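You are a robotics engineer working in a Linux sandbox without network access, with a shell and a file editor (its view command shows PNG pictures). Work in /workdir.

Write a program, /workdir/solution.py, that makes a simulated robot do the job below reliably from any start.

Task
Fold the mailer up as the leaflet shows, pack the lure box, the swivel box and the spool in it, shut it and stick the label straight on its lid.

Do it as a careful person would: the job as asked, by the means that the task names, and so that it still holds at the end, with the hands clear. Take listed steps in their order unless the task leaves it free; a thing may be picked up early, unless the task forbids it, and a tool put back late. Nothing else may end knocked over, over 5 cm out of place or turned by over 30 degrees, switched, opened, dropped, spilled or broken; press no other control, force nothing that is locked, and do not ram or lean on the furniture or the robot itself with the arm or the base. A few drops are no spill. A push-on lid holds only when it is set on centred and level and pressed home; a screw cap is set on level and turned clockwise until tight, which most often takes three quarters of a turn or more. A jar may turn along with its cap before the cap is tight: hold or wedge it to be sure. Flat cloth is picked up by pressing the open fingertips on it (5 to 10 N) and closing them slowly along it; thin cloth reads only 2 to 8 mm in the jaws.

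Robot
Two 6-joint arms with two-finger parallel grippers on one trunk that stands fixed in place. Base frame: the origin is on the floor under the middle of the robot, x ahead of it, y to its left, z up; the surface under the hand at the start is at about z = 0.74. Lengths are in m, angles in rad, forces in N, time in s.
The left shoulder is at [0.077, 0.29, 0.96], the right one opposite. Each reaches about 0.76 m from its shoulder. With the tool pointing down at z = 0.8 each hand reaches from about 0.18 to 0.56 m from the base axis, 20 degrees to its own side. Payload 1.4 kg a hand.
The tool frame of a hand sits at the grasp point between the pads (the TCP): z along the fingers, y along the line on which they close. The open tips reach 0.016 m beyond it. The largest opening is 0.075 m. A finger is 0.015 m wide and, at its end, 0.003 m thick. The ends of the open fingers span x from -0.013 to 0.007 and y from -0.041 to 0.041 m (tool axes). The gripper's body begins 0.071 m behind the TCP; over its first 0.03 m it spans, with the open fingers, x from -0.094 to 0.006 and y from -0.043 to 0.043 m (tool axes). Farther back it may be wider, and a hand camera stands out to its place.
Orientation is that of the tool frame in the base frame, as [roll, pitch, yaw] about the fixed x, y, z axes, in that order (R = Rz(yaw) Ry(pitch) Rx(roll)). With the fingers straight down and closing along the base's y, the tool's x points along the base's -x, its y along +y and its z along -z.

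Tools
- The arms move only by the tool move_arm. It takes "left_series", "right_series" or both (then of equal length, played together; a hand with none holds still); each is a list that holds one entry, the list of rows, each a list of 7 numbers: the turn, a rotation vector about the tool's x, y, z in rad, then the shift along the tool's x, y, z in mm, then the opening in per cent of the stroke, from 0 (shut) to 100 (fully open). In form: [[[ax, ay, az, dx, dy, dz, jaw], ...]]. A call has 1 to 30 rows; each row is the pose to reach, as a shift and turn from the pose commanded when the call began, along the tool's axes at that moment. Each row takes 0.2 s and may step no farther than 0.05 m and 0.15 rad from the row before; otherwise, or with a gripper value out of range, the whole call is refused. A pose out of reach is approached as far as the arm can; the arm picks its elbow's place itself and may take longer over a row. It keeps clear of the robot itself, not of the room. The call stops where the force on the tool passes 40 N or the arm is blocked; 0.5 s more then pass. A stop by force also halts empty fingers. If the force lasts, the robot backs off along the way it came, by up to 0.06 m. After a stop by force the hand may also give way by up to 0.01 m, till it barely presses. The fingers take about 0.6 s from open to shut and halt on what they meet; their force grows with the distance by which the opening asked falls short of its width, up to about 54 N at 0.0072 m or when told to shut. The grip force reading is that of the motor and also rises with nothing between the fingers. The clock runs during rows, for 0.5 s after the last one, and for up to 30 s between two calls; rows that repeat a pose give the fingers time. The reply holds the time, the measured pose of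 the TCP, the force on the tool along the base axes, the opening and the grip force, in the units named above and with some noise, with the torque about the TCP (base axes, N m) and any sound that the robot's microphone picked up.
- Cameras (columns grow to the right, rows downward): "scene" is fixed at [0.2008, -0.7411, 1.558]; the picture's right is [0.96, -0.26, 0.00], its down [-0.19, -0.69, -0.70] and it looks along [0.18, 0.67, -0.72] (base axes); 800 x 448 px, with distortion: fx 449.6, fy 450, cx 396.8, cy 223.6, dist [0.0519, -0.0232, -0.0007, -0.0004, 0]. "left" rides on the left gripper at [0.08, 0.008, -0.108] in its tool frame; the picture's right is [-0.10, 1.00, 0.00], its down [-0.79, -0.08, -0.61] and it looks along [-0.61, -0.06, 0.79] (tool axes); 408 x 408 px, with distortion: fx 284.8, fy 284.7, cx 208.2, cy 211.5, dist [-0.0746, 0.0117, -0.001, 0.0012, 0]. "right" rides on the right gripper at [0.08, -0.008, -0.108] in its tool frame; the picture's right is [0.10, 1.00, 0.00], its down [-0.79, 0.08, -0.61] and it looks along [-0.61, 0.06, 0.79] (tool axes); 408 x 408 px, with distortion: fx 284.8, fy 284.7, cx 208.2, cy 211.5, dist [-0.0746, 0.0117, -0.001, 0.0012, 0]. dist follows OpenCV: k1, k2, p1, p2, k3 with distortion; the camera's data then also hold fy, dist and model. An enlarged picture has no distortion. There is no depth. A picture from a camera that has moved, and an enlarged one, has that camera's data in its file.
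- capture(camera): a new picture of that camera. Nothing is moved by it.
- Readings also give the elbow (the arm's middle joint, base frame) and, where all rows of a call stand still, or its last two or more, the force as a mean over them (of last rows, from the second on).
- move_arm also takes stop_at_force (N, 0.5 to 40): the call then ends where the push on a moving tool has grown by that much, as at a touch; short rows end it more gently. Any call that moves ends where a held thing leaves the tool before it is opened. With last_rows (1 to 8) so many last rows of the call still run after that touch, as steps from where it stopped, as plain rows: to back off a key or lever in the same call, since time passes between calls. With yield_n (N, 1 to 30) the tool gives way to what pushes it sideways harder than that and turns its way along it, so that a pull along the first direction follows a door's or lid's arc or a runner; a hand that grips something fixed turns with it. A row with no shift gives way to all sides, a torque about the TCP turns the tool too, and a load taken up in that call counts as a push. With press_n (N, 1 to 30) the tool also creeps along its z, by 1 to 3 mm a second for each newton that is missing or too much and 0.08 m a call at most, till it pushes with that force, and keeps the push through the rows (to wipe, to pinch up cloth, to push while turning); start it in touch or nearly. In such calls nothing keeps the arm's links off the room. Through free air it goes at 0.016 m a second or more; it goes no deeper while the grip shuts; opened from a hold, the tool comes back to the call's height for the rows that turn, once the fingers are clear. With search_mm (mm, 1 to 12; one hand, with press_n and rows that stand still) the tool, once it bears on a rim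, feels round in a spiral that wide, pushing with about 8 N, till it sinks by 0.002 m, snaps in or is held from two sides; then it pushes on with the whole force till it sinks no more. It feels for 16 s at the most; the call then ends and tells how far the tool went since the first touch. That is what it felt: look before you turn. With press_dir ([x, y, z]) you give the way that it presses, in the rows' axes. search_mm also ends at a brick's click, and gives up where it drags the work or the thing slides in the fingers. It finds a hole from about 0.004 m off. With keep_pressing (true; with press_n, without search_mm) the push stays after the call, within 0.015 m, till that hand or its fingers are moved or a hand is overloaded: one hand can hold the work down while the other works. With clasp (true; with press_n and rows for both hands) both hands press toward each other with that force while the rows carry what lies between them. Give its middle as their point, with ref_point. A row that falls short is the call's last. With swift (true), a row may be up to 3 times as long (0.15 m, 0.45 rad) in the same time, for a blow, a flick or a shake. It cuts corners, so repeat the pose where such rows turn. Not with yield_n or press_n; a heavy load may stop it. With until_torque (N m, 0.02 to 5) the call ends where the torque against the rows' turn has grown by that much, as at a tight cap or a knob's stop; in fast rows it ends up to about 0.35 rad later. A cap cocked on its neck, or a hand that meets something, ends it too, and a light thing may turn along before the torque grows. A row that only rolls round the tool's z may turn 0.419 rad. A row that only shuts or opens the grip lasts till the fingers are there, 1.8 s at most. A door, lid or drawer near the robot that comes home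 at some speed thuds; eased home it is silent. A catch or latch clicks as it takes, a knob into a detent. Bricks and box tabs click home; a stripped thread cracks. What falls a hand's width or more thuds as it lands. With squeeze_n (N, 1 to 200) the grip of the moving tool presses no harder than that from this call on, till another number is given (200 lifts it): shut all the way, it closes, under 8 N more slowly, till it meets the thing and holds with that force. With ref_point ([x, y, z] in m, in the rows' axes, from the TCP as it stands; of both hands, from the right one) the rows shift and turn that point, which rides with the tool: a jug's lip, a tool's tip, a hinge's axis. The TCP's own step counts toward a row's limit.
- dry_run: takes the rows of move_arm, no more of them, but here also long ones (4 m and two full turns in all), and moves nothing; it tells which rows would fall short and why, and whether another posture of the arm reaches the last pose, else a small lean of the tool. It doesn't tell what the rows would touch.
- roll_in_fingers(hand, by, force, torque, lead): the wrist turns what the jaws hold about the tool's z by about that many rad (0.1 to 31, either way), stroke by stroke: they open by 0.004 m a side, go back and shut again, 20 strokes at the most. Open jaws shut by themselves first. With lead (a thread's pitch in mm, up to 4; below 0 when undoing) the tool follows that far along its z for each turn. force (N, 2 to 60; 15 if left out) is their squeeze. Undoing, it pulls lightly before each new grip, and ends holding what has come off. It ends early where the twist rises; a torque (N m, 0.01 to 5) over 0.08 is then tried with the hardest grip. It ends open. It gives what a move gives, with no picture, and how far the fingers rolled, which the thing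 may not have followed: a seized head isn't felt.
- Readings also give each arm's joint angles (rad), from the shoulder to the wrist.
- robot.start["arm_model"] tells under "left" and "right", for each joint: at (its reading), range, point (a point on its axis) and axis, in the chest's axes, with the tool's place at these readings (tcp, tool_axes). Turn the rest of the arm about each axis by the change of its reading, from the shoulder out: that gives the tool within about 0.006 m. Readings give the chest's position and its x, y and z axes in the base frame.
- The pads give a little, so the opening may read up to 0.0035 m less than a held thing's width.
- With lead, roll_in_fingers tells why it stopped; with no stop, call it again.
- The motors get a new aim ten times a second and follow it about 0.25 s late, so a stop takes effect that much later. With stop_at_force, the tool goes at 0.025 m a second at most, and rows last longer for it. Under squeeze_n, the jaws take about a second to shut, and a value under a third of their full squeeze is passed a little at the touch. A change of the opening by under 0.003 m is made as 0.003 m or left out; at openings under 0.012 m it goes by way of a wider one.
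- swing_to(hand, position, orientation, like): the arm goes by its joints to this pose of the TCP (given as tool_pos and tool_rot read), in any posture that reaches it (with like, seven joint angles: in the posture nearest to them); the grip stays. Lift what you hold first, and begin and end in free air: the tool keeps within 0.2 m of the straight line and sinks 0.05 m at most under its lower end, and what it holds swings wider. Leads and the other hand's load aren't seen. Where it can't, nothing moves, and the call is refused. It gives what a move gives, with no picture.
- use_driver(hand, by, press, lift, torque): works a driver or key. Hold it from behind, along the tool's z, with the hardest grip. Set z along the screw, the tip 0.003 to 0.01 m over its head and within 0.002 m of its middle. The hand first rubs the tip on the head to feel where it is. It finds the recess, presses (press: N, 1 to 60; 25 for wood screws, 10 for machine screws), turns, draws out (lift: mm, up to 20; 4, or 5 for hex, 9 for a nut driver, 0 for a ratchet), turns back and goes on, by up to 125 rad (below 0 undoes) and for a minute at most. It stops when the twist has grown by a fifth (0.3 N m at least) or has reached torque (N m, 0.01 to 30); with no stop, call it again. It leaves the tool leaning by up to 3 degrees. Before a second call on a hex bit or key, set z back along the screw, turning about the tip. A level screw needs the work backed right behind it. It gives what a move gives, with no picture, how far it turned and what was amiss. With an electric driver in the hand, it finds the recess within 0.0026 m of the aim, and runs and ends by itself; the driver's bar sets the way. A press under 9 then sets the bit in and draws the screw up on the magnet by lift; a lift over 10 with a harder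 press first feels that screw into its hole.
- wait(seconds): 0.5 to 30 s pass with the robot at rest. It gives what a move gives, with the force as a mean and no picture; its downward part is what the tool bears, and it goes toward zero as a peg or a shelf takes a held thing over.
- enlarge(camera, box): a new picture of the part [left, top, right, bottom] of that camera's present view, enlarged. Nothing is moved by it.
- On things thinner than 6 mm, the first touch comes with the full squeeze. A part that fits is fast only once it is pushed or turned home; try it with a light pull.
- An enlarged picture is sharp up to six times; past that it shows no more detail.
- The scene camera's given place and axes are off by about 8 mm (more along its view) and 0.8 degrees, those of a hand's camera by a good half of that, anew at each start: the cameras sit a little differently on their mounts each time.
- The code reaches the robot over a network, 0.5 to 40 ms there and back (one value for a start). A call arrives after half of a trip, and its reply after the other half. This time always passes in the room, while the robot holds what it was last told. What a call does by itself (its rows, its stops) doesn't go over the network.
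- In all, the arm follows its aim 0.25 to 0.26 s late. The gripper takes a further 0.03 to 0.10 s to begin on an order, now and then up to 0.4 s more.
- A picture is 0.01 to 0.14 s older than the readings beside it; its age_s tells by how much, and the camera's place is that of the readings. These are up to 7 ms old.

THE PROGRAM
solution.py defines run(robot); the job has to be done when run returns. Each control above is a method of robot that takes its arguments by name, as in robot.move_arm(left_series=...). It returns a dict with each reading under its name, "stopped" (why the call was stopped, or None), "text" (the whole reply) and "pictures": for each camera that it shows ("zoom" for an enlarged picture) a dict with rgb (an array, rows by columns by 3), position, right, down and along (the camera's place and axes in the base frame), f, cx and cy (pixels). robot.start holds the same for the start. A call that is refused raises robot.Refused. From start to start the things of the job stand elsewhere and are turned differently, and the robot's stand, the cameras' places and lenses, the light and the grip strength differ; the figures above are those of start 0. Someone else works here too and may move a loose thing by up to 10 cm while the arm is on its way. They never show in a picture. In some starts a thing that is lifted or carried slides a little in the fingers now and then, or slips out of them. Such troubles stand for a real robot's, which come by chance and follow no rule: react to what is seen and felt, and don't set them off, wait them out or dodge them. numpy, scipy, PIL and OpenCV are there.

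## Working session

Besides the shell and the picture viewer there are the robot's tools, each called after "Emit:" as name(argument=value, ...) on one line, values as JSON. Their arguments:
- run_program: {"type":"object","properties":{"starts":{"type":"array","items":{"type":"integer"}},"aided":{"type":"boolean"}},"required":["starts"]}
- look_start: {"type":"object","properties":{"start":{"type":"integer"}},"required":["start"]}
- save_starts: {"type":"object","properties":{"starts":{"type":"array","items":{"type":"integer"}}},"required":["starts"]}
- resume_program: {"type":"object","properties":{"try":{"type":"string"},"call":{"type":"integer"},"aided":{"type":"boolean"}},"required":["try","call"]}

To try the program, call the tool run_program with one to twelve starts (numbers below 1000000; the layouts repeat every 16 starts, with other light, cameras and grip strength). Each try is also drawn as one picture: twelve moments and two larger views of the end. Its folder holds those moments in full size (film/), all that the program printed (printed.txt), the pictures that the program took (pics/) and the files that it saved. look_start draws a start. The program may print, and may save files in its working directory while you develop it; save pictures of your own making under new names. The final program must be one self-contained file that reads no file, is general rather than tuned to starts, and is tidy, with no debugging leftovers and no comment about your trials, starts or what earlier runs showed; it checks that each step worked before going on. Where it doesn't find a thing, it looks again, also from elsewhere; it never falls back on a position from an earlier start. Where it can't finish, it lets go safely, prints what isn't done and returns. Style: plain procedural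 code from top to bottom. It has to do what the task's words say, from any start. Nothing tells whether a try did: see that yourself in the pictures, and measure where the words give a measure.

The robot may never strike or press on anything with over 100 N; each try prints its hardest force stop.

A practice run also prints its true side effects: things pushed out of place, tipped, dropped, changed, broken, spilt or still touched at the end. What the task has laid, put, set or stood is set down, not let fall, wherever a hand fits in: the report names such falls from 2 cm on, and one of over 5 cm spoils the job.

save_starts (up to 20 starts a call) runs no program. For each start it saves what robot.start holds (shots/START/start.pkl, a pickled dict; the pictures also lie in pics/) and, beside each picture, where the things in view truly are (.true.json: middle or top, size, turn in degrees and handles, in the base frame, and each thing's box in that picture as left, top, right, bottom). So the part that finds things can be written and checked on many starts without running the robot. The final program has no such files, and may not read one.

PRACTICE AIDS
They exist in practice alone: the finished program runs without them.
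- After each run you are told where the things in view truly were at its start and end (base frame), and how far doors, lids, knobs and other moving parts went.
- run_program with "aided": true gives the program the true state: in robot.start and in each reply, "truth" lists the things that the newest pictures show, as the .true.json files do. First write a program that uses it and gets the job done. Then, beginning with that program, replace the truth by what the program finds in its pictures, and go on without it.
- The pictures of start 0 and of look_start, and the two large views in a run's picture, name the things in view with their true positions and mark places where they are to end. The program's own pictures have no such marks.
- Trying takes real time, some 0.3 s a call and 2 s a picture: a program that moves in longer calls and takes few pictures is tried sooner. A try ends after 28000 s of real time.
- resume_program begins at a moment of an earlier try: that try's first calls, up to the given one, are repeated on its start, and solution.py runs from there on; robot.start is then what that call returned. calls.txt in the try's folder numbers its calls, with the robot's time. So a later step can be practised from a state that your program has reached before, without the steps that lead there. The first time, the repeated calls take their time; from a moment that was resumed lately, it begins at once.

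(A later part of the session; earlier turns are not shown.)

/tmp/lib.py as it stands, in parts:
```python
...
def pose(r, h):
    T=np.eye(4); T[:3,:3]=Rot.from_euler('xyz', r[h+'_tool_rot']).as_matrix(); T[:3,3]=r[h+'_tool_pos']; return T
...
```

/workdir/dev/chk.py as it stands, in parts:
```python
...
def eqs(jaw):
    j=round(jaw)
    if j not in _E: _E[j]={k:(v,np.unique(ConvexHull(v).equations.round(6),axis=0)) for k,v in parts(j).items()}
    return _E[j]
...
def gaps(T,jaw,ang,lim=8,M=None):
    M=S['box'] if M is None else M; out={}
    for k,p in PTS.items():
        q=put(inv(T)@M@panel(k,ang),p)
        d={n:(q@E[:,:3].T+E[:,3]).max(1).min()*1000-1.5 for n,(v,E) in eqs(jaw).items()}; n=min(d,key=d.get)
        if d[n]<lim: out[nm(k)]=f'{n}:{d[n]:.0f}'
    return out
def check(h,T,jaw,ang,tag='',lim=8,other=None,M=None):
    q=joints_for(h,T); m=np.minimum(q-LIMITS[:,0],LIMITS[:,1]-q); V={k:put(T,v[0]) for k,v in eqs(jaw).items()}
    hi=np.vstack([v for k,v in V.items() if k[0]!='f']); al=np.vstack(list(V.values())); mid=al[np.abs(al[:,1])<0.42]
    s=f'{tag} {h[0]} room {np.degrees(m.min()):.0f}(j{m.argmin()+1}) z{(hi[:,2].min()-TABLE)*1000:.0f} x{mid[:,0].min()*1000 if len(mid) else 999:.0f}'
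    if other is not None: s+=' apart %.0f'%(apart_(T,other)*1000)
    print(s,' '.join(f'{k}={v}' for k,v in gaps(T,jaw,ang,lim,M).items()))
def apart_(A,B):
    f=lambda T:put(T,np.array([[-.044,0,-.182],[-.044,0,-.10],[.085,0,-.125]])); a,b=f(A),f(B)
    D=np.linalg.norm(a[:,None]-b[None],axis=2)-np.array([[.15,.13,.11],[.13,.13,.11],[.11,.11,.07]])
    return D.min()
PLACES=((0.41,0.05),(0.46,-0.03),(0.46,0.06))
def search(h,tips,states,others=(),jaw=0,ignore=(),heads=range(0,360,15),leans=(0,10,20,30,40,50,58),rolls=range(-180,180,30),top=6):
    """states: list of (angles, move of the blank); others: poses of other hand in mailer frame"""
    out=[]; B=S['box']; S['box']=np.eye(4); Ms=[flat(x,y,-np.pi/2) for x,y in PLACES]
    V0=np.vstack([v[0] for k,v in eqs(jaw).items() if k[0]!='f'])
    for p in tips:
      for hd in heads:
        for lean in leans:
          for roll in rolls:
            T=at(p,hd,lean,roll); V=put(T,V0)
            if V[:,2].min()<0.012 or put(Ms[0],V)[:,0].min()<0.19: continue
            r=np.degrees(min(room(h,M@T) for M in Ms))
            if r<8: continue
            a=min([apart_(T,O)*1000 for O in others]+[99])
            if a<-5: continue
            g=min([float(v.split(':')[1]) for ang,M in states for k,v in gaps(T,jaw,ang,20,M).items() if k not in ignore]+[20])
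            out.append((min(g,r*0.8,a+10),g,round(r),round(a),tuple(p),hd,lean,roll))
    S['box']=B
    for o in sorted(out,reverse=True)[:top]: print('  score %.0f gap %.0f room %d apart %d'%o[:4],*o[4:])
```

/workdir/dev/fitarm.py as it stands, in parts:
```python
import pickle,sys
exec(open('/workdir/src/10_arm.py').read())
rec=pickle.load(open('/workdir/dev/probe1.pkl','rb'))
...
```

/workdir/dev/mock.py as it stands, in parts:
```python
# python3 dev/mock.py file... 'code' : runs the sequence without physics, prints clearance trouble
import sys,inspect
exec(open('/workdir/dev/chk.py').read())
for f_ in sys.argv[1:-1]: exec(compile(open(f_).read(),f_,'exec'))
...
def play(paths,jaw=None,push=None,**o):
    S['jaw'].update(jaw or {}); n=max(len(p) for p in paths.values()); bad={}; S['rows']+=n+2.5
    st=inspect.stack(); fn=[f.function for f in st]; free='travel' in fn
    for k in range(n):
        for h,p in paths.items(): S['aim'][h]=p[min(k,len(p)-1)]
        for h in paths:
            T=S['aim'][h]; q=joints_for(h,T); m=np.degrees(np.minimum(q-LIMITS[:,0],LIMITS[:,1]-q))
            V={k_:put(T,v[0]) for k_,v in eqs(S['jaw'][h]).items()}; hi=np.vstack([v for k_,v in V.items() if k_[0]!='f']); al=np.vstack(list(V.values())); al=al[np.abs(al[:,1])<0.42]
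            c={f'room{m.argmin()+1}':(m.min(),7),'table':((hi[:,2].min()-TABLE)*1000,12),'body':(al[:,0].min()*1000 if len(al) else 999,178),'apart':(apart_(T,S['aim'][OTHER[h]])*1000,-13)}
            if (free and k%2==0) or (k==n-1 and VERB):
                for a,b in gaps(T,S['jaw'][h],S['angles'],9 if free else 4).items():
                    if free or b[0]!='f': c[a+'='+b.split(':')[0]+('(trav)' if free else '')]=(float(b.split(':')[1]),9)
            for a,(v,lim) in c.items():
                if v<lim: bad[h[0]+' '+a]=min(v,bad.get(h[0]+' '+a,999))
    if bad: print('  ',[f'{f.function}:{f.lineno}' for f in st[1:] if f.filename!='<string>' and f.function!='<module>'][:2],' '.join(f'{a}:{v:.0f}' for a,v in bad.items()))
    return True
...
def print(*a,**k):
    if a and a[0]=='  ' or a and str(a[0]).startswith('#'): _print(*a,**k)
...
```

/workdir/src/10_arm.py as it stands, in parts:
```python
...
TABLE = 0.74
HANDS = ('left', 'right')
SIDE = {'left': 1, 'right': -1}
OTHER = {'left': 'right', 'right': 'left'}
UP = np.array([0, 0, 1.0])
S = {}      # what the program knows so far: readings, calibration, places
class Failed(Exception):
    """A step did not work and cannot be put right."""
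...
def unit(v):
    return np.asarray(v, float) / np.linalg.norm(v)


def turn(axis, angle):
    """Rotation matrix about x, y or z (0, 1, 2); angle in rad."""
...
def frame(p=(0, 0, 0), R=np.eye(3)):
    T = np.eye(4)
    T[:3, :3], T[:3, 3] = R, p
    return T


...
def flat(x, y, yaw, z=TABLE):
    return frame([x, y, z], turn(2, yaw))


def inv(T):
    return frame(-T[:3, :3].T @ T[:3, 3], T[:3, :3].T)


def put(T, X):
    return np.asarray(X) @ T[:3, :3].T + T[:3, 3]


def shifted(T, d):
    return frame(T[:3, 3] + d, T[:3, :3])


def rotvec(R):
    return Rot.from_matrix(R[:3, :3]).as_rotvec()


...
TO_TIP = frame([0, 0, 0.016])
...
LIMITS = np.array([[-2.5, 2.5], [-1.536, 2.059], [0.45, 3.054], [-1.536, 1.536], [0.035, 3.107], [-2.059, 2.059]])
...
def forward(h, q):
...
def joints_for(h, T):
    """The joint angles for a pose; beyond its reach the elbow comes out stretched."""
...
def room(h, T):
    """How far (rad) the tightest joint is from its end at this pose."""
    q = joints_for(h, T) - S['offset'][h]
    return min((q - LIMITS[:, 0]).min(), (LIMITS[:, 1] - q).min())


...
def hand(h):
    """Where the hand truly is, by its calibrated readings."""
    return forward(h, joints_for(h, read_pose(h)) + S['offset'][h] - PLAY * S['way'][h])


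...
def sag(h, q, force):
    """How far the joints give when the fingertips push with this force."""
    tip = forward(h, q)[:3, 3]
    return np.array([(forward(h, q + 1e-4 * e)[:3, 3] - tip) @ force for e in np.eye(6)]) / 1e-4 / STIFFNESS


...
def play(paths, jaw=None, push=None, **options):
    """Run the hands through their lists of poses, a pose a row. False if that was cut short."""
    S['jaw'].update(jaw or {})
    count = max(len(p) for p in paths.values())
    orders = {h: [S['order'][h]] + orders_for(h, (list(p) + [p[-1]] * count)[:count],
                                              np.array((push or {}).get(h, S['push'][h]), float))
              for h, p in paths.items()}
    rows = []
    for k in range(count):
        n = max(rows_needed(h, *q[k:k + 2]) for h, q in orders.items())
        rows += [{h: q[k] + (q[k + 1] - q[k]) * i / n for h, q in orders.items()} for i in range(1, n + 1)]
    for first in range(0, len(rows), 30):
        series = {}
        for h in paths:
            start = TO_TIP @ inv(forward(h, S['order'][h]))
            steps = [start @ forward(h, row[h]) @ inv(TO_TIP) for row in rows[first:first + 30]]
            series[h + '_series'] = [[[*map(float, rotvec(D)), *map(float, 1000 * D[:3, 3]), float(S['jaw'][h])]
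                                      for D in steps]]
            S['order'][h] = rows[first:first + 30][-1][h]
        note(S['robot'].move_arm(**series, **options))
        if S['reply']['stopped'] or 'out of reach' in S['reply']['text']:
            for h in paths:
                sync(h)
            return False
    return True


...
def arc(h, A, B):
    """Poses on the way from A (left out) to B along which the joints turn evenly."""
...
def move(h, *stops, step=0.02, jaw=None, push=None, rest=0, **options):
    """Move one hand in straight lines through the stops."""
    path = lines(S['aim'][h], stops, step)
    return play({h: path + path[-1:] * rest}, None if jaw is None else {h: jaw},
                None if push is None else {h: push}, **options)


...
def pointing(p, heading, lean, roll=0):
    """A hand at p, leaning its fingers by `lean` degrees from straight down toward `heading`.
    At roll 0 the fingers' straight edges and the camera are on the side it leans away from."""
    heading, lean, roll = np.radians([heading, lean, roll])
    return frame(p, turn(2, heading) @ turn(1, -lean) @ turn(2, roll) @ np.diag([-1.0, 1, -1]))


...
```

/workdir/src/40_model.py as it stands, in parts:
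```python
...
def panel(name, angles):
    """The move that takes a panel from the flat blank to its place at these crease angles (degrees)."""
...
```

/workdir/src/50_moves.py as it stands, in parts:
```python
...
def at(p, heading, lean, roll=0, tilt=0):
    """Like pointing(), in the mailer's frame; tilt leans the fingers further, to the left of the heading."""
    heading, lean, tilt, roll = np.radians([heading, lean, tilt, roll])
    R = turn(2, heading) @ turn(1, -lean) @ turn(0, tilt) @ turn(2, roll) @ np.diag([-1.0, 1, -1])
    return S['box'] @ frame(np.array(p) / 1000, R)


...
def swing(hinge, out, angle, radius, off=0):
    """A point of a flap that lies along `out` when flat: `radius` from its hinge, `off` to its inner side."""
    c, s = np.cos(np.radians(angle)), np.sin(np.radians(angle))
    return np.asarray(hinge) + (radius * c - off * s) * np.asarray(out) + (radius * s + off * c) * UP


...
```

```bash
cd /workdir; python3 - <<'E'
import re,numpy as np
out=[]
for f in ('/tmp/a','/tmp/b'):
    t=open(f).read(); t=t[t.index('[['):]; n=[float(x) for x in re.findall(r'-?\d+\.\d*',t)]
    out.append((np.array(n[:-1]).reshape(-1,5).tolist(),n[-1]))
s=open('dev/chk.py').read()
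i=s.index('def apart_'); j=s.index('PLACES=')
s=s[:i]+'''SPH=[(np.array(w),g) for w,g in %r]
def links(h,T):
    q=joints_for(h,T); s=SIDE[h]; R=turn(2,-s*q[0]); p=np.array([0.06,0.3*s,0.96])+R@[0.02,0,0]; out=[]
    for a,l in ((q[1],[0,0,0.264]),(q[2]-np.pi/2,[0.245,0,0.06]),(q[3],[0.074,0,0])):
        R=R@turn(1,a); out.append(frame(p,R)); p=p+R@l
    return np.array(out[1:]+[frame(p,R@turn(2,s*(q[4]-np.pi/2))),T])
def apart_(h,A,B,why=False):
    La,Lb=links(h,A),links(OTHER[h],B); r=[]
    for w,g in SPH:
        own=w[:,0].astype(int); f=lambda L:np.einsum('kij,kj->ki',L[own,:3,:3],w[:,1:4]/1000)+L[own,:3,3]
        d=np.linalg.norm(f(La)[:,None]-f(Lb)[None],axis=2)-(w[:,4,None]+w[:,4])/1000+g*((own[:,None]==3)&(own==3)); r.append((d.min(),np.unravel_index(d.argmin(),d.shape)))
    return [(round(d*1000),int(i),int(j)) for d,(i,j) in r] if why else min(d for d,_ in r)
def ordered(h,T,F):
    q=joints_for(h,T); return forward(h,q+sag(h,q,np.array(F,float)))
'''%out+s[j:]
s=s.replace("apart_(T,other)","apart_(h,T,other)")
open('dev/chk.py','w').write(s)
s=open('dev/mock.py').read().replace("apart_(T,S['aim'][OTHER[h]])*1000,-13","apart_(h,T,ordered(OTHER[h],S['aim'][OTHER[h]],S['push'][OTHER[h]]))*1000,12")
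s=s.replace("S['jaw'].update(jaw or {});","S['jaw'].update(jaw or {}); S['push'].update({h:np.array(f,float).reshape(-1,3)[-1] for h,f in (push or {}).items()});").replace("rows=0,","rows=0,push={h:np.zeros(3) for h in HANDS},")
open('dev/mock.py','w').write(s)
E
python3 dev/mock.py dev/w1.py 'first_bends(); back_wall(); front_wall()'
```

```text
# 0.41 0.05
   ['first_bends:11'] l apart:-3
   ['first_bends:11'] l apart:-12
   ['first_bends:11'] l apart:-14
   ['first_bends:11'] l apart:-14
   ['first_bends:11'] l apart:-14
   ['first_bends:11'] l apart:-14
   ['first_bends:12'] l apart:-12
   ['first_bends:12'] l apart:-11
   ['front_pinch:18', 'first_bends:13'] l body:174
   ['back_wall:23'] r front=body:3
   ['back_wall:23'] r front=body:3
   ['back_wall:27'] r apart:-6 r front=body:3
   ['back_wall:27'] r apart:-3
   ['back_wall:27'] r apart:12
   ['back_wall:29'] l room4:-15
   ['back_wall:30'] l room4:-13
   ['front_wall:36'] r lid=body:-1 r tuck=body:3 r wing+1=body:-1
   ['front_wall:36'] r lid=body:-1 r tuck=body:3 r wing+1=body:-1
   ['front_wall:39'] r front=F+1:-5 r lid=body:-1 r tuck=body:3 r front_ear+1=F+1:-4 r wing+1=body:-1
   ['front_wall:39'] r front=F+1:-1 r lid=body:-1 r tuck=body:2 r front_ear+1=F+1:-1 r wing+1=body:-1
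# 0.46 -0.03
   ['first_bends:11'] l apart:-43
   ['first_bends:11'] l apart:-35
   ['first_bends:11'] l apart:-34
   ['first_bends:11'] l apart:-34
   ['first_bends:11'] l apart:-34
   ['first_bends:11'] l apart:-45
   ['first_bends:12'] l apart:-45
   ['first_bends:12'] l apart:-48
   ['first_bends:13'] r apart:-27
   ['first_bends:13'] r apart:-22
   ['first_bends:13'] r apart:-3
   ['back_wall:27'] r apart:-1
   ['back_wall:27'] r apart:3
# 0.46 0.06
   ['first_bends:11'] l apart:-6
   ['first_bends:11'] l apart:-1
   ['first_bends:11'] l apart:-5
   ['first_bends:11'] l apart:-5
   ['first_bends:11'] l apart:-5
   ['first_bends:11'] l apart:-4
   ['first_bends:12'] l apart:-0
   ['first_bends:12'] l apart:-8
   ['first_bends:13'] r apart:12
   ['back_wall:27'] r apart:-5
   ['back_wall:27'] r apart:-2
   ['back_wall:29'] l room4:-39
   ['back_wall:30'] l room4:-35
# seconds 113.0
```

```bash
cd /workdir; python3 - <<'E'
s=open('dev/chk.py').read()
s=s.replace("a=min([apart_(T,O)*1000 for O in others]+[99])\n            if a<-5: continue","a=min([apart_(h,ordered(h,M@T,[0,0,-push]),M@O)*1000 for O in others for M in Ms]+[99])\n            if a<-5: continue").replace("top=6):","top=6,push=18):").replace("min(g,r*0.8,a+10)","min(g,r*0.8,a)")
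open('dev/chk.py','w').write(s)
E
cat > /tmp/s1.py <<'E'
exec(open('/workdir/dev/chk.py').read())
B=S['box']; S['box']=np.eye(4)
for X in (-25,-45):
  for roll in (-90,90):
    fin=frame([0,0.0375*np.sign(roll),0])
    P=[at(swing([X,47.5,0],np.array([0,-1.,0]),a,168),90,10,roll)@inv(fin) for a in (0,30,57)]
    S['box']=B; print(X,roll,[round(np.degrees(min(room('left',flat(x,y,-np.pi/2)@T) for T in P))) for x,y in PLACES])
    V=[({'back':a},inv(panel('back',{'back':a}))) for a in (0,57)]
    search('right',[(20,75,2),(35,75,2)],V,P,ignore=('back',),heads=range(120,241,15),leans=(30,40,50,58),rolls=range(-180,180,45),top=4)
    S['box']=np.eye(4)
E
time python3 /tmp/s1.py
```

```text
-25 -90 [30, 10, 26]
-25 90 [-9, -14, -3]
  score -3 gap -3 room 42 apart -3 (35, 75, 2) 150 30 45
  score -5 gap -3 room 25 apart -5 (35, 75, 2) 165 30 0
  score -5 gap -5 room 9 apart -3 (20, 75, 2) 180 30 45
  score -6 gap -6 room 27 apart 4 (20, 75, 2) 165 30 45
-45 -90 [32, 15, 28]
  score -11 gap -11 room 25 apart -5 (35, 75, 2) 165 40 45
  score -12 gap -12 room 52 apart -4 (20, 75, 2) 150 50 -90
  score -13 gap -13 room 57 apart -4 (35, 75, 2) 135 40 -45
  score -13 gap -13 room 53 apart 5 (35, 75, 2) 150 50 -90
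-45 90 [-6, -12, 0]
  score 4 gap 8 room 27 apart 4 (35, 75, 2) 180 40 0
  score -2 gap 7 room 23 apart -2 (20, 75, 2) 180 40 0
  score -3 gap -3 room 43 apart 0 (20, 75, 2) 150 30 45
  score -3 gap -3 room 42 apart 2 (35, 75, 2) 150 30 45
real	0m3.470s
user	0m3.531s
sys	0m0.057s
```

```bash
cd /workdir; cat > /tmp/s1.py <<'E'
exec(open('/workdir/dev/chk.py').read())
for x,y in ((0.41,0.05),(0.44,0.0),(0.46,-0.03)):
  S['box']=flat(x,y,-np.pi/2)
  for X in (-25,-60):
    fin=frame([0,-0.0375,0])
    P=[at(swing([X,47.5,0],np.array([0,-1.,0]),a,168),90,10,-90)@inv(fin) for a in (0,30,57)]
    for H in (at([20,72,2],178,38,0),at([50,100,2],178,45,0),at([50,100,2],150,45,0)):
      O=ordered('right',H,[0,0,-15]); print(x,y,X,[apart_('left',T,O,True) for T in P[::2]],(links('left',P[0])[:3,:3,3]*100).round().tolist(),(links('right',O)[:3,:3,3]*100).round().tolist())
E
python3 /tmp/s1.py
```

```text
0.41 0.05 -25 [[(-8, 1, 0), (-2, 1, 0)], [(2, 12, 2), (3, 9, 2)]] [[17.0, 17.0, 118.0], [29.0, 4.0, 100.0], [29.0, 3.0, 93.0]] [[28.0, -17.0, 108.0], [45.0, -7.0, 93.0], [46.0, -6.0, 85.0]]
0.41 0.05 -25 [[(15, 1, 0), (23, 1, 0)], [(21, 4, 0), (21, 6, 0)]] [[17.0, 17.0, 118.0], [29.0, 4.0, 100.0], [29.0, 3.0, 93.0]] [[29.0, -19.0, 108.0], [47.0, -11.0, 92.0], [48.0, -11.0, 84.0]]
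0.41 0.05 -25 [[(9, 1, 0), (16, 1, 0)], [(17, 4, 0), (18, 3, 0)]] [[17.0, 17.0, 118.0], [29.0, 4.0, 100.0], [29.0, 3.0, 93.0]] [[27.0, -19.0, 111.0], [41.0, -11.0, 91.0], [43.0, -10.0, 84.0]]
0.41 0.05 -60 [[(18, 1, 0), (24, 1, 0)], [(35, 12, 2), (37, 3, 0)]] [[17.0, 19.0, 119.0], [29.0, 7.0, 100.0], [29.0, 7.0, 93.0]] [[28.0, -17.0, 108.0], [45.0, -7.0, 93.0], [46.0, -6.0, 85.0]]
0.41 0.05 -60 [[(42, 1, 0), (49, 1, 0)], [(53, 4, 0), (54, 6, 0)]] [[17.0, 19.0, 119.0], [29.0, 7.0, 100.0], [29.0, 7.0, 93.0]] [[29.0, -19.0, 108.0], [47.0, -11.0, 92.0], [48.0, -11.0, 84.0]]
0.41 0.05 -60 [[(35, 1, 0), (42, 1, 0)], [(48, 4, 0), (49, 3, 0)]] [[17.0, 19.0, 119.0], [29.0, 7.0, 100.0], [29.0, 7.0, 93.0]] [[27.0, -19.0, 111.0], [41.0, -11.0, 91.0], [43.0, -10.0, 84.0]]
0.44 0.0 -25 [[(-22, 1, 0), (-16, 1, 0)], [(-7, 4, 0), (-9, 3, 0)]] [[19.0, 14.0, 115.0], [32.0, -1.0, 100.0], [32.0, -2.0, 93.0]] [[29.0, -19.0, 108.0], [48.0, -11.0, 93.0], [49.0, -11.0, 86.0]]
0.44 0.0 -25 [[(2, 1, 0), (8, 1, 0)], [(6, 4, 0), (6, 3, 0)]] [[19.0, 14.0, 115.0], [32.0, -1.0, 100.0], [32.0, -2.0, 93.0]] [[31.0, -22.0, 106.0], [51.0, -16.0, 92.0], [51.0, -16.0, 84.0]]
0.44 0.0 -25 [[(-2, 1, 0), (4, 1, 0)], [(2, 4, 0), (3, 3, 0)]] [[19.0, 14.0, 115.0], [32.0, -1.0, 100.0], [32.0, -2.0, 93.0]] [[28.0, -21.0, 110.0], [44.0, -16.0, 91.0], [46.0, -15.0, 84.0]]
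0.44 0.0 -60 [[(4, 1, 0), (10, 1, 0)], [(22, 4, 0), (21, 3, 0)]] [[19.0, 16.0, 116.0], [32.0, 2.0, 100.0], [32.0, 2.0, 93.0]] [[29.0, -19.0, 108.0], [48.0, -11.0, 93.0], [49.0, -11.0, 86.0]]
0.44 0.0 -60 [[(27, 1, 0), (34, 1, 0)], [(37, 4, 0), (38, 3, 0)]] [[19.0, 16.0, 116.0], [32.0, 2.0, 100.0], [32.0, 2.0, 93.0]] [[31.0, -22.0, 106.0], [51.0, -16.0, 92.0], [51.0, -16.0, 84.0]]
0.44 0.0 -60 [[(23, 1, 0), (29, 1, 0)], [(32, 4, 0), (34, 3, 0)]] [[19.0, 16.0, 116.0], [32.0, 2.0, 100.0], [32.0, 2.0, 93.0]] [[28.0, -21.0, 110.0], [44.0, -16.0, 91.0], [46.0, -15.0, 84.0]]
0.46 -0.03 -25 [[(-29, 1, 0), (-24, 1, 0)], [(-13, 4, 0), (-15, 3, 0)]] [[20.0, 13.0, 113.0], [34.0, -4.0, 100.0], [34.0, -5.0, 93.0]] [[31.0, -21.0, 107.0], [50.0, -14.0, 93.0], [51.0, -14.0, 85.0]]
0.46 -0.03 -25 [[(-6, 1, 0), (1, 1, 0)], [(2, 4, 0), (1, 3, 0)]] [[20.0, 13.0, 113.0], [34.0, -4.0, 100.0], [34.0, -5.0, 93.0]] [[32.0, -24.0, 105.0], [53.0, -18.0, 92.0], [53.0, -18.0, 84.0]]
0.46 -0.03 -25 [[(-8, 1, 0), (-2, 1, 0)], [(-4, 4, 0), (-3, 3, 0)]] [[20.0, 13.0, 113.0], [34.0, -4.0, 100.0], [34.0, -5.0, 93.0]] [[29.0, -23.0, 110.0], [46.0, -18.0, 91.0], [48.0, -17.0, 84.0]]
0.46 -0.03 -60 [[(-4, 1, 0), (1, 1, 0)], [(15, 4, 0), (14, 3, 0)]] [[20.0, 15.0, 114.0], [34.0, -1.0, 100.0], [34.0, -1.0, 93.0]] [[31.0, -21.0, 107.0], [50.0, -14.0, 93.0], [51.0, -14.0, 85.0]]
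0.46 -0.03 -60 [[(19, 1, 0), (26, 1, 0)], [(31, 4, 0), (31, 3, 0)]] [[20.0, 15.0, 114.0], [34.0, -1.0, 100.0], [34.0, -1.0, 93.0]] [[32.0, -24.0, 105.0], [53.0, -18.0, 92.0], [53.0, -18.0, 84.0]]
0.46 -0.03 -60 [[(16, 1, 0), (22, 1, 0)], [(25, 4, 0), (26, 3, 0)]] [[20.0, 15.0, 114.0], [34.0, -1.0, 100.0], [34.0, -1.0, 93.0]] [[29.0, -23.0, 110.0], [46.0, -18.0, 91.0], [48.0, -17.0, 84.0]]
```

```bash
cd /workdir; python3 - <<'E'
s=open('src/10_arm.py').read()
s=s.replace('''    """Run the hands through their lists of poses, a pose a row. False if that was cut short."""
    S['jaw'].update(jaw or {})
    count = max(len(p) for p in paths.values())
''','''    """Run the hands through their lists of poses, a pose a row. False if that was cut short.
    A hand's opening (per cent) and push are one for all poses or one for each."""
    count = max(len(p) for p in paths.values())
    jaws = {h: (np.ravel((jaw or {}).get(h, S['jaw'][h])).tolist()) for h in paths}
    S['jaw'].update({h: j[-1] for h, j in jaws.items()})
''')
s=s.replace('''        rows += [{h: q[k] + (q[k + 1] - q[k]) * i / n for h, q in orders.items()} for i in range(1, n + 1)]
''','''        rows += [{h: (q[k] + (q[k + 1] - q[k]) * i / n, jaws[h][min(k, len(jaws[h]) - 1)]) for h, q in orders.items()}
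                 for i in range(1, n + 1)]
''')
s=s.replace('''            steps = [start @ forward(h, row[h]) @ inv(TO_TIP) for row in rows[first:first + 30]]
            series[h + '_series'] = [[[*map(float, rotvec(D)), *map(float, 1000 * D[:3, 3]), float(S['jaw'][h])]
                                      for D in steps]]
            S['order'][h] = rows[first:first + 30][-1][h]
''','''            steps = [(start @ forward(h, row[h][0]) @ inv(TO_TIP), row[h][1]) for row in rows[first:first + 30]]
            series[h + '_series'] = [[[*map(float, rotvec(D)), *map(float, 1000 * D[:3, 3]), float(opening)]
                                      for D, opening in steps]]
            S['order'][h] = rows[first:first + 30][-1][h][0]
''')
open('src/10_arm.py','w').write(s)
E
cat > src/50_moves.py <<'E'


# ---------------------------------------------------------------- moves in the mailer's frame (mm, degrees, N)
# A move is written for the right hand on the mailer's right side, and mirrored for the left hand.

EX, EY = np.array([1.0, 0, 0]), np.array([0, 1.0, 0])


def mirror(h, v):
    return np.asarray(v, float) * [-SIDE[h], 1, 1]


def at(h, p, heading, lean, roll=0, tilt=0, finger=0):
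    """Like pointing(); tilt leans the fingers on to the left of the heading.
    The point that comes to p lies `finger` mm from the middle, along the line on which they close."""
    s = -SIDE[h]
    heading, lean, tilt, roll = np.radians([90 + s * (heading - 90), lean, s * tilt, s * roll])
    R = turn(2, heading) @ turn(1, -lean) @ turn(0, tilt) @ turn(2, roll) @ np.diag([-1.0, 1, -1])
    return S['box'] @ frame(mirror(h, p) / 1000, R) @ frame([0, -s * finger / 1000, 0])


def along(h, force):
    return mirror(h, force) @ S['box'][:3, :3].T


def miss(h):
    """How far the fingertips are from their aim."""
    return mirror(h, 1000 * (hand(h)[:3, 3] - S['aim'][h][:3, 3]) @ S['box'][:3, :3])


def raised(T, mm):
    return shifted(T, UP * mm / 1000)


def backed(T, mm):
    return T @ frame([0, 0, -mm / 1000])


def ramp(t, *knots):
    """Straight lines through the knots (t, value, value, ...)."""
    knots = np.array(knots, float)
    return np.squeeze([np.interp(t, knots[:, 0], column) for column in knots[:, 1:].T])


def swing(hinge, out, angle, radius, off=0, inward=UP):
    """A point of a flap that lies along `out` when flat: `radius` from its hinge, `off` to its inner side."""
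    c, s = np.cos(np.radians(angle)), np.sin(np.radians(angle))
    return np.asarray(hinge) + (radius * c - off * s) * out + (radius * s + off * c) * inward


def need(done, what='a move was cut short'):
    if not done:
        raise Failed(what)


def go(h, *stops, **options):
    need(move(h, *stops, **options))


def follow(h, poses, forces=None, jaw=None, rest=1, **options):
    need(play({h: list(poses) + [poses[-1]] * rest}, None if jaw is None else {h: jaw},
              None if forces is None else {h: along(h, forces)}, **options))


def travel(h, *stops, jaw=None):
    """Go through free air, from stop to stop."""
    follow(h, [T for A, B in zip((S['aim'][h],) + stops, stops) for T in arc(h, A, B)], jaw=jaw, rest=0)


def aside(h):
    """Out of the other hand's way, above the mailer's flaps."""
    x, y = S['box'][:2, 3]
    return pointing([x - 0.07, y + 0.26 * SIDE[h], 0.9], -12 * SIDE[h], 5)


def hold(h, T, force=18):
    """Come down with shut fingers and keep pressing."""
    go(h, raised(T, 25), raised(T, 6), T, jaw=0)
    go(h, T, push=-force * UP, rest=2)


def let_go(h, mm=30):
    go(h, S['aim'][h], push=np.zeros(3), rest=1)
    go(h, raised(S['aim'][h], mm))


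def bear_on_edge(h, pose, out, bear, jaw):
    """Bring a fingertip along the table up to a flat flap's edge. Returns the height at which the table is felt."""
    edge = pose(0)
    beyond = shifted(edge, along(h, 0.008 * out))
    travel(h, raised(beyond, 45), jaw=jaw)
    go(h, raised(beyond, 8), rest=1)
    go(h, raised(beyond, -3), step=0.003, rest=1)
    level = miss(h)[2] - 3
    go(h, raised(beyond, level), push=-3 * UP)
    go(h, raised(edge, level), step=0.002, push=along(h, -bear * out - 3 * UP), rest=2)
    return level


def peel(h, pose, out, radius, top, lift, bear, jaw):
    """Raise a flat flap: a finger bears on its edge, low down, and carries it up by friction."""
    level = bear_on_edge(h, pose, out, bear, jaw)
    print('  bears', miss(h), level)
    angles = np.r_[np.arange(0, 12, 60 / radius), np.arange(12, top + 0.1, 2.5)]
    follow(h, [raised(pose(a), level) for a in angles],
           [swing(0, out, a, -bear, ramp(a, (0, -3), (200 / radius, lift / 4), (14, lift))) for a in angles])
    print('  top', miss(h))
E
cat > src/60_fold.py <<'E'


# ---------------------------------------------------------------- folding the mailer up

def wall_pinch(h, angle, x=50, depth=22, tilt=25, off=0):
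    """The pose that holds the front wall by its faces at this angle."""
    return at(h, swing([x, -47.5, 1.5], -EY, angle, 73 - depth, off), 90, 90 - angle, 90, tilt)


def under_lid(h, angle):
    """The pose with the shut fingers behind the tuck flap, the back wall and lid being at this angle."""
    yaw, dip, roll, radius, reach = ramp(angle, (15, 30, 36, 0, 190, 16), (40, 18, 25, 0, 190, 16), (60, 3, 15, 0, 190, 16),
                                         (75, -8, 8, 0, 190, 20), (90, -15, 0, 8, 190, 24), (110, -16, -10, 25, 186, 28),
                                         (130, -10, -25, 42, 180, 30), (175, 10, -55, 78, 165, 30))
    yaw, dip, s = np.radians(yaw), np.radians(dip), -SIDE[h]
    z = mirror(h, [-np.cos(dip) * np.cos(yaw), np.cos(dip) * np.sin(yaw), -np.sin(dip)])
    x = s * unit(np.cross(UP, z))
    tip = mirror(h, [77.4, 47.5 + radius, 0]) + reach * z
    tip[2] = min(tip[2], 0) - 4 if dip > 0 else -5
    return S['box'] @ panel('back', {'back': angle}) @ frame(tip / 1000, np.c_[x, np.cross(z, x), z] @ turn(2, s * np.radians(roll)))


def behind_back_ear(h, angle, off=-6):
    heading, lean, radius = ramp(angle, (0, 185, 47, 37), (45, 170, 45, 35), (90, 150, 40, 33), (170, 112, 22, 33))
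    return at(h, swing([89.8, 47.5, 9], EX, angle, radius, off, -EY), heading, lean, -90)


def before_front_ear(h, angle, wall, off=-5):
    rise, inward = swing(0, -EY, wall, 1), swing(0, -EY, wall, 0, 1)
    return at(h, swing(np.array([89.8, -47.5, 1.5]) + 45 * rise, EX, angle, 30, off, inward), 90, 90 - wall, 90, 38)


def on_side(h, outer, inner, radius, width=0, lean=10, tilt=0, off=-1.5):
    """The pose with the inner finger on the inner wall's outside, `radius` from its crease."""
    apex = swing(swing([93.2, 0, 1.5], EX, outer, 73.2), EX, outer + inner / 2, 6.7)
    return at(h, swing(apex, EX, outer + inner, radius, off), 180, lean, -90, -tilt, width / 2)
E
cat >> dev/chk.py <<'E'
def trace(h,steps,other=None,ignore=(),lim=8,places=None):
    """steps() -> list of (tag,T,jaw,angles); other() -> pose"""
    rows={}
    for i,(x,y) in enumerate(places or PLACES):
        S['box']=flat(x,y,-np.pi/2)
        for tag,T,jaw,ang in steps():
            q=joints_for(h,T); m=np.degrees(np.minimum(q-LIMITS[:,0],LIMITS[:,1]-q)); r=rows.setdefault(tag,dict(room=(99,0),apart=99,x=999))
            r['room']=min(r['room'],(round(m.min()),int(m.argmin())+1)); V={k:put(T,v[0]) for k,v in eqs(jaw).items()}; r['x']=min(r['x'],round(np.vstack(list(V.values()))[:,0].min()*1000))
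            if other: r['apart']=min(r['apart'],round(1000*apart_(h,T,other())))
            if i==0:
                r['z']=round((np.vstack([v for k,v in V.items() if k[0]!='f'])[:,2].min()-TABLE)*1000); r['g']=' '.join(f'{k}={v}' for k,v in gaps(T,jaw,ang,lim).items() if not k.startswith(tuple(ignore) or '#')); r['q']=np.degrees(q).round().astype(int)
                if other:
                    O=other(); P=np.vstack([a+(b-a)*t for v,_ in eqs(0).values() for a in v for b in v for t in (0,.25,.5)]); P=put(inv(T)@O,P)
                    d=min((P@E[:,:3].T+E[:,3]).max(1).min() for _,E in eqs(jaw).values())*1000
                    if d<25: r['g']+=' HAND:%.0f'%d
    for tag,r in rows.items(): print(f"{tag} room{r['room']} ap{r['apart']} x{r['x']} z{r['z']} q{r['q'][3:]} {r['g']}")
PLACES=((0.40,0.04),(0.45,0.04),(0.43,0.0))
E
sed -i 's/T=at(p,hd,lean,roll); V=put/T=at(h,p,hd,lean,roll); V=put/' dev/chk.py
cat > /tmp/s1.py <<'E'
exec(open('/workdir/dev/chk.py').read())
L,R='left','right'; D=[0,0,-18]
print('lid'); trace(L,lambda:[(t,under_lid(L,t),0,{'back':t,'front':29}) for t in (15,30,45,60,75,90,100,115,130,145,160,172)],lambda:ordered(R,at(R,[55,0,2],170,40,0),D),('tuck',))
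print('holder1'); trace(R,lambda:[(t,at(R,[55,-10,2],160,40,0),0,{'back':t,'front':29}) for t in (15,90,100,110)],ignore=('floor',))
print('holder2'); trace(R,lambda:[(t,at(R,[160,25,2],170,40,0),0,{'back':t,'front':29}) for t in (110,130,150,172)],ignore=('outer',))
for h in (R,L):
  s=-SIDE[h]; o=OTHER[h]
  print('back ear',h); trace(h,lambda:[(e,behind_back_ear(h,e),0,{'back':88,'front':62,('back ear',s):e}) for e in (0,20,45,70,90,120,150,170)],lambda:ordered(o,wall_pinch(o,62),[0,0,-8]))
  print('front ear',h); trace(h,lambda:[(e,before_front_ear(h,e,80),0,{'back':88,'front':80,('back ear',s):87,('front ear',s):e}) for e in (0,45,90,130,170)],lambda:ordered(o,wall_pinch(o,80),[0,0,-8]))
E
python3 /tmp/s1.py
```

```text
lid
15 room(22, 3) ap99 x472 z39 q[-13  49  49] wing-1=body:4
30 room(38, 5) ap99 x454 z48 q[-33  40  43] 
45 room(27, 5) ap99 x443 z54 q[-46  29  35] 
60 room(15, 5) ap99 x442 z70 q[-39  18  14] 
75 room(11, 5) ap99 x439 z95 q[  1  14 -31] 
90 room(14, 5) ap99 x409 z112 q[ 30  16 -60] 
100 room(14, 5) ap99 x381 z111 q[ 34  17 -67] lid=f-1:8
115 room(17, 5) ap99 x344 z101 q[ 41  19 -77] lid=f-1:6
130 room(21, 5) ap99 x316 z87 q[ 49  23 -90] lid=f-1:3
145 room(20, 6) ap99 x285 z71 q[ 46  30 -94] lid=f-1:2
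160 room(25, 6) ap99 x253 z60 q[ 33  41 -89] lid=f+1:2
172 room(31, 6) ap99 x231 z50 q[ 19  52 -81] front=f+1:-1 lid=f-1:1
holder1
15 room(53, 3) ap99 x307 z20 q[-12  68 -29] 
90 room(53, 3) ap99 x307 z20 q[-12  68 -29] lid=body:7
100 room(53, 3) ap99 x307 z20 q[-12  68 -29] lid=body:-10 tuck=body:1 wing+1=body:-6
110 room(53, 3) ap99 x307 z20 q[-12  68 -29] lid=body:-21 tuck=body:-4 wing+1=body:-21
holder2
110 room(50, 5) ap99 x367 z20 q[  6  55 -58] top+1=f-1:-2 inner+1=f-1:2 wing+1=body:-6
130 room(50, 5) ap99 x367 z20 q[  6  55 -58] top+1=f-1:-2 inner+1=f-1:2
150 room(50, 5) ap99 x367 z20 q[  6  55 -58] top+1=f-1:-2 inner+1=f-1:2
172 room(50, 5) ap99 x367 z20 q[  6  55 -58] top+1=f-1:-2 inner+1=f-1:2
back ear right
0 room(31, 3) ap99 x357 z24 q[34 43  8] back_ear+1=f+1:-2 outer+1=f-1:3
20 room(42, 5) ap99 x334 z24 q[20 45 18] back_ear+1=f+1:-1 outer+1=f-1:3
45 room(45, 5) ap99 x304 z25 q[ 5 49 30] back_ear+1=f+1:-0 outer+1=f-1:3
70 room(53, 5) ap99 x279 z26 q[-9 58 46] back_ear+1=f+1:-0 outer+1=f-1:3
90 room(51, 3) ap99 x268 z27 q[-15  66  57] floor=f-1:3 back_ear+1=f+1:0 outer+1=f-1:3 wing+1=body:4
120 room(44, 6) ap84 x270 z30 q[-12  80  74] floor=f-1:3 back_ear+1=f+1:1 outer+1=f-1:6 wing+1=body:-7
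150 room(28, 6) ap60 x296 z32 q[ 0 90 90] floor=f-1:4 back=f+1:8 lid=body:7 back_ear+1=f+1:2 wing+1=body:-16
170 room(18, 6) ap66 x324 z33 q[ 10  94 100] floor=f-1:4 back=f+1:1 lid=body:-3 back_ear+1=f+1:1 wing+1=body:-18 HAND:20
front ear right
0 room(36, 3) ap99 x266 z63 q[ -3  62 -57] front_ear+1=f-1:-1
45 room(42, 3) ap99 x289 z67 q[  0  62 -58] front_ear+1=f-1:-4
90 room(47, 3) ap91 x301 z69 q[  1  63 -56] front_ear+1=f+1:-4
130 room(49, 3) ap73 x297 z68 q[  0  64 -53] front_ear+1=f+1:-3
170 room(47, 3) ap64 x281 z65 q[ -3  66 -49] front=F+1:-1 front_ear+1=f+1:-1
back ear left
0 room(28, 3) ap99 x357 z24 q[46 43 -7] back_ear-1=f-1:-2 outer-1=f+1:3
20 room(42, 5) ap99 x334 z24 q[32 44  3] back_ear-1=f-1:-1 outer-1=f+1:3
45 room(44, 5) ap99 x304 z25 q[16 46 15] back_ear-1=f-1:-0 outer-1=f+1:3
70 room(50, 5) ap99 x279 z26 q[-1 52 32] back_ear-1=f-1:0 outer-1=f+1:3
90 room(48, 3) ap99 x268 z27 q[-10  59  44] floor=f+1:3 back_ear-1=f-1:0 outer-1=f+1:3 wing-1=body:4
120 room(45, 3) ap99 x270 z30 q[-12  73  63] floor=f+1:4 back_ear-1=f-1:1 outer-1=f+1:6 wing-1=body:-7
150 room(35, 6) ap65 x296 z32 q[-4 85 80] floor=f+1:4 back=f-1:7 lid=body:7 back_ear-1=f-1:2 wing-1=body:-16
170 room(24, 6) ap59 x324 z33 q[ 4 90 90] floor=f+1:4 back=f-1:2 lid=body:-3 back_ear-1=f-1:1 wing-1=body:-18 HAND:20
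front ear left
0 room(32, 3) ap99 x266 z63 q[  5  56 -73] front_ear-1=f+1:-1
45 room(38, 3) ap99 x289 z67 q[  8  56 -73] front_ear-1=f+1:-4
90 room(41, 3) ap92 x301 z69 q[  7  57 -70] front_ear-1=f-1:-4
130 room(41, 3) ap76 x297 z68 q[  5  58 -65] front_ear-1=f-1:-3
170 room(38, 3) ap66 x281 z65 q[  1  60 -62] front=F-1:-1 front_ear-1=f-1:-1
```

```bash
cd /workdir; python3 - <<'E'
s=open('src/60_fold.py').read()
s=s.replace("(0, 185, 47, 37), (45, 170, 45, 35), (90, 150, 40, 33), (170, 112, 22, 33))","(0, 185, 47, 37), (45, 165, 45, 35), (90, 135, 40, 33), (140, 104, 31, 33))")
s=s.replace("x=50, depth=22, tilt=25","x=55, depth=22, tilt=28")
open('src/60_fold.py','w').write(s)
E
cat > /tmp/s1.py <<'E'
exec(open('/workdir/dev/chk.py').read())
L,R='left','right'; D=[0,0,-18]
B=S['box']
search(R,[(55,-10,2),(65,-20,2)],[({'back':t,'front':29},np.eye(4)) for t in (15,90,105)],ignore=('floor',),heads=range(100,181,15),leans=(20,30,40,48),rolls=range(-90,91,45),top=4)
search(R,[(140,25,2),(155,25,2)],[({'back':t,'front':29},np.eye(4)) for t in (60,95,110,130,150,172)],ignore=('outer+1','top+1','inner+1'),heads=range(130,201,15),leans=(20,30,40,48),rolls=range(-90,91,45),top=4)
for h in (R,):
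  s=-SIDE[h]; o=OTHER[h]
  print('back ear',h); trace(h,lambda:[(e,behind_back_ear(h,e),0,{'back':88,'front':55,('back ear',s):e}) for e in (70,90,120,140,165)],lambda:ordered(o,wall_pinch(o,55),[0,0,-8]),('outer','floor'))
for h in (R,L):
  s=-SIDE[h]; o=OTHER[h]
  def A(a,b): return {'back':88,'front':90,('back ear',s):88,('front ear',s):88,('outer',s):a,('top',s):b/2,('inner',s):b/2}
  print('side',h); trace(h,lambda:[((a,b),on_side(h,a,b,r,w,l,t,off),w/.75,A(a,b)) for a,b,r,w,l,t,off in ((0,0,74,0,10,0,-1),(30,10,74,0,10,10,0),(60,14,70,0,10,25,-2),(90,15,50,0,8,33,-4),(91,45,48,62,0,33,-4),(91,75,48,62,0,30,-3),(91,100,48,60,0,30,-2),(91,135,48,47,0,30,-2),(91,165,50,25,0,30,-2),(90,180,50,10,0,30,-1.5))],lambda:ordered(o,wall_pinch(o,90),[0,0,-10]))
  trace(o,lambda:[('hold',wall_pinch(o,90),4,A(91,90))])
E
python3 /tmp/s1.py
```

```text
  score 16 gap 16 room 52 apart 99 (65, -20, 2) 130 30 45
  score 15 gap 15 room 60 apart 99 (65, -20, 2) 100 20 90
  score 14 gap 14 room 60 apart 99 (55, -10, 2) 100 20 90
  score 14 gap 14 room 51 apart 99 (65, -20, 2) 145 30 45
  score 16 gap 16 room 48 apart 99 (155, 25, 2) 175 40 -90
  score 15 gap 15 room 54 apart 99 (155, 25, 2) 175 30 -90
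  score 14 gap 14 room 40 apart 99 (155, 25, 2) 175 48 -90
  score 13 gap 13 room 38 apart 99 (155, 25, 2) 190 40 -90
back ear right
70 room(48, 3) ap99 x267 z26 q[-20  64  58] back_ear+1=f+1:-1
90 room(43, 3) ap99 x260 z27 q[-26  76  73] back_ear+1=f+1:-1
120 room(23, 6) ap81 x275 z29 q[-19  93  95] back_ear+1=f+1:-0
140 room(9, 6) ap77 x286 z31 q[ -8 101 109] back_ear+1=f+1:0 HAND:23
165 room(9, 6) ap81 x298 z31 q[ -6 101 109] back=f+1:8 back_ear+1=f+1:2 wing+1=body:3
side right
(0, 0) room(45, 4) ap99 x297 z28 q[34 80  9] inner+1=f+1:-1
(30, 10) room(46, 4) ap99 x273 z115 q[36 83 16] inner+1=f+1:-0
(60, 14) room(58, 4) ap99 x243 z160 q[28 93 29] inner+1=f+1:-3
(90, 15) room(63, 3) ap74 x232 z151 q[ 21 105  38] inner+1=f+1:-1
(91, 45) room(61, 4) ap62 x232 z138 q[ 26 111  37] inner+1=f+1:-1
(91, 75) room(59, 4) ap48 x236 z117 q[ 27 110  39] inner+1=f+1:-1
(91, 100) room(63, 4) ap46 x236 z94 q[ 22 110  39] front_ear+1=f-1:7 outer+1=f-1:6 top+1=f-1:6 inner+1=f+1:-1
(91, 135) room(65, 3) ap34 x236 z66 q[ 16 110  39] lid=F+1:8 back_ear+1=f-1:5 front_ear+1=f-1:5 outer+1=f-1:4 top+1=f-1:5 inner+1=f+1:-0 wing+1=F-1:7
(91, 165) room(62, 3) ap35 x236 z50 q[ 12 109  38] lid=F+1:7 back_ear+1=f-1:3 front_ear+1=f-1:3 outer+1=f-1:2 top+1=f-1:3 inner+1=f+1:-0 wing+1=F-1:7
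(90, 180) room(61, 3) ap40 x236 z47 q[ 11 109  37] lid=F+1:7 back_ear+1=f-1:2 front_ear+1=f-1:2 outer+1=F-1:0 top+1=F+1:-0 inner+1=f+1:-0 wing+1=F+1:7
hold room(54, 3) ap99 x309 z75 q[ 23  66 -58] front=f-1:-0
side left
(0, 0) room(44, 4) ap99 x297 z28 q[36 80 -3] inner-1=f-1:-1
(30, 10) room(45, 4) ap99 x273 z115 q[38 80  3] inner-1=f-1:-0
(60, 14) room(54, 3) ap99 x243 z160 q[27 87 17] inner-1=f-1:-3
(90, 15) room(51, 3) ap77 x232 z151 q[17 99 28] inner-1=f-1:-1
(91, 45) room(53, 3) ap69 x232 z138 q[ 19 107  27] inner-1=f-1:-1
(91, 75) room(56, 3) ap54 x236 z117 q[ 19 106  29] inner-1=f-1:-1
(91, 100) room(55, 3) ap49 x236 z94 q[ 14 106  30] front_ear-1=f+1:7 outer-1=f+1:6 top-1=f+1:6 inner-1=f-1:-1
(91, 135) room(52, 3) ap41 x236 z66 q[  7 106  29] lid=F-1:8 back_ear-1=f+1:5 front_ear-1=f+1:5 outer-1=f+1:4 top-1=f+1:5 inner-1=f-1:-1 wing-1=F+1:7
(91, 165) room(49, 3) ap48 x236 z50 q[  3 105  28] lid=F-1:7 back_ear-1=f+1:3 front_ear-1=f+1:3 outer-1=f+1:2 top-1=f+1:3 inner-1=f-1:0 wing-1=F+1:7
(90, 180) room(48, 3) ap55 x236 z47 q[  2 105  27] lid=F-1:7 back_ear-1=f+1:2 front_ear-1=f+1:2 outer-1=F+1:0 top-1=F-1:-0 inner-1=f-1:-0 wing-1=F-1:7
hold room(59, 4) ap99 x309 z75 q[ 22  69 -47] front=f+1:-0
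```

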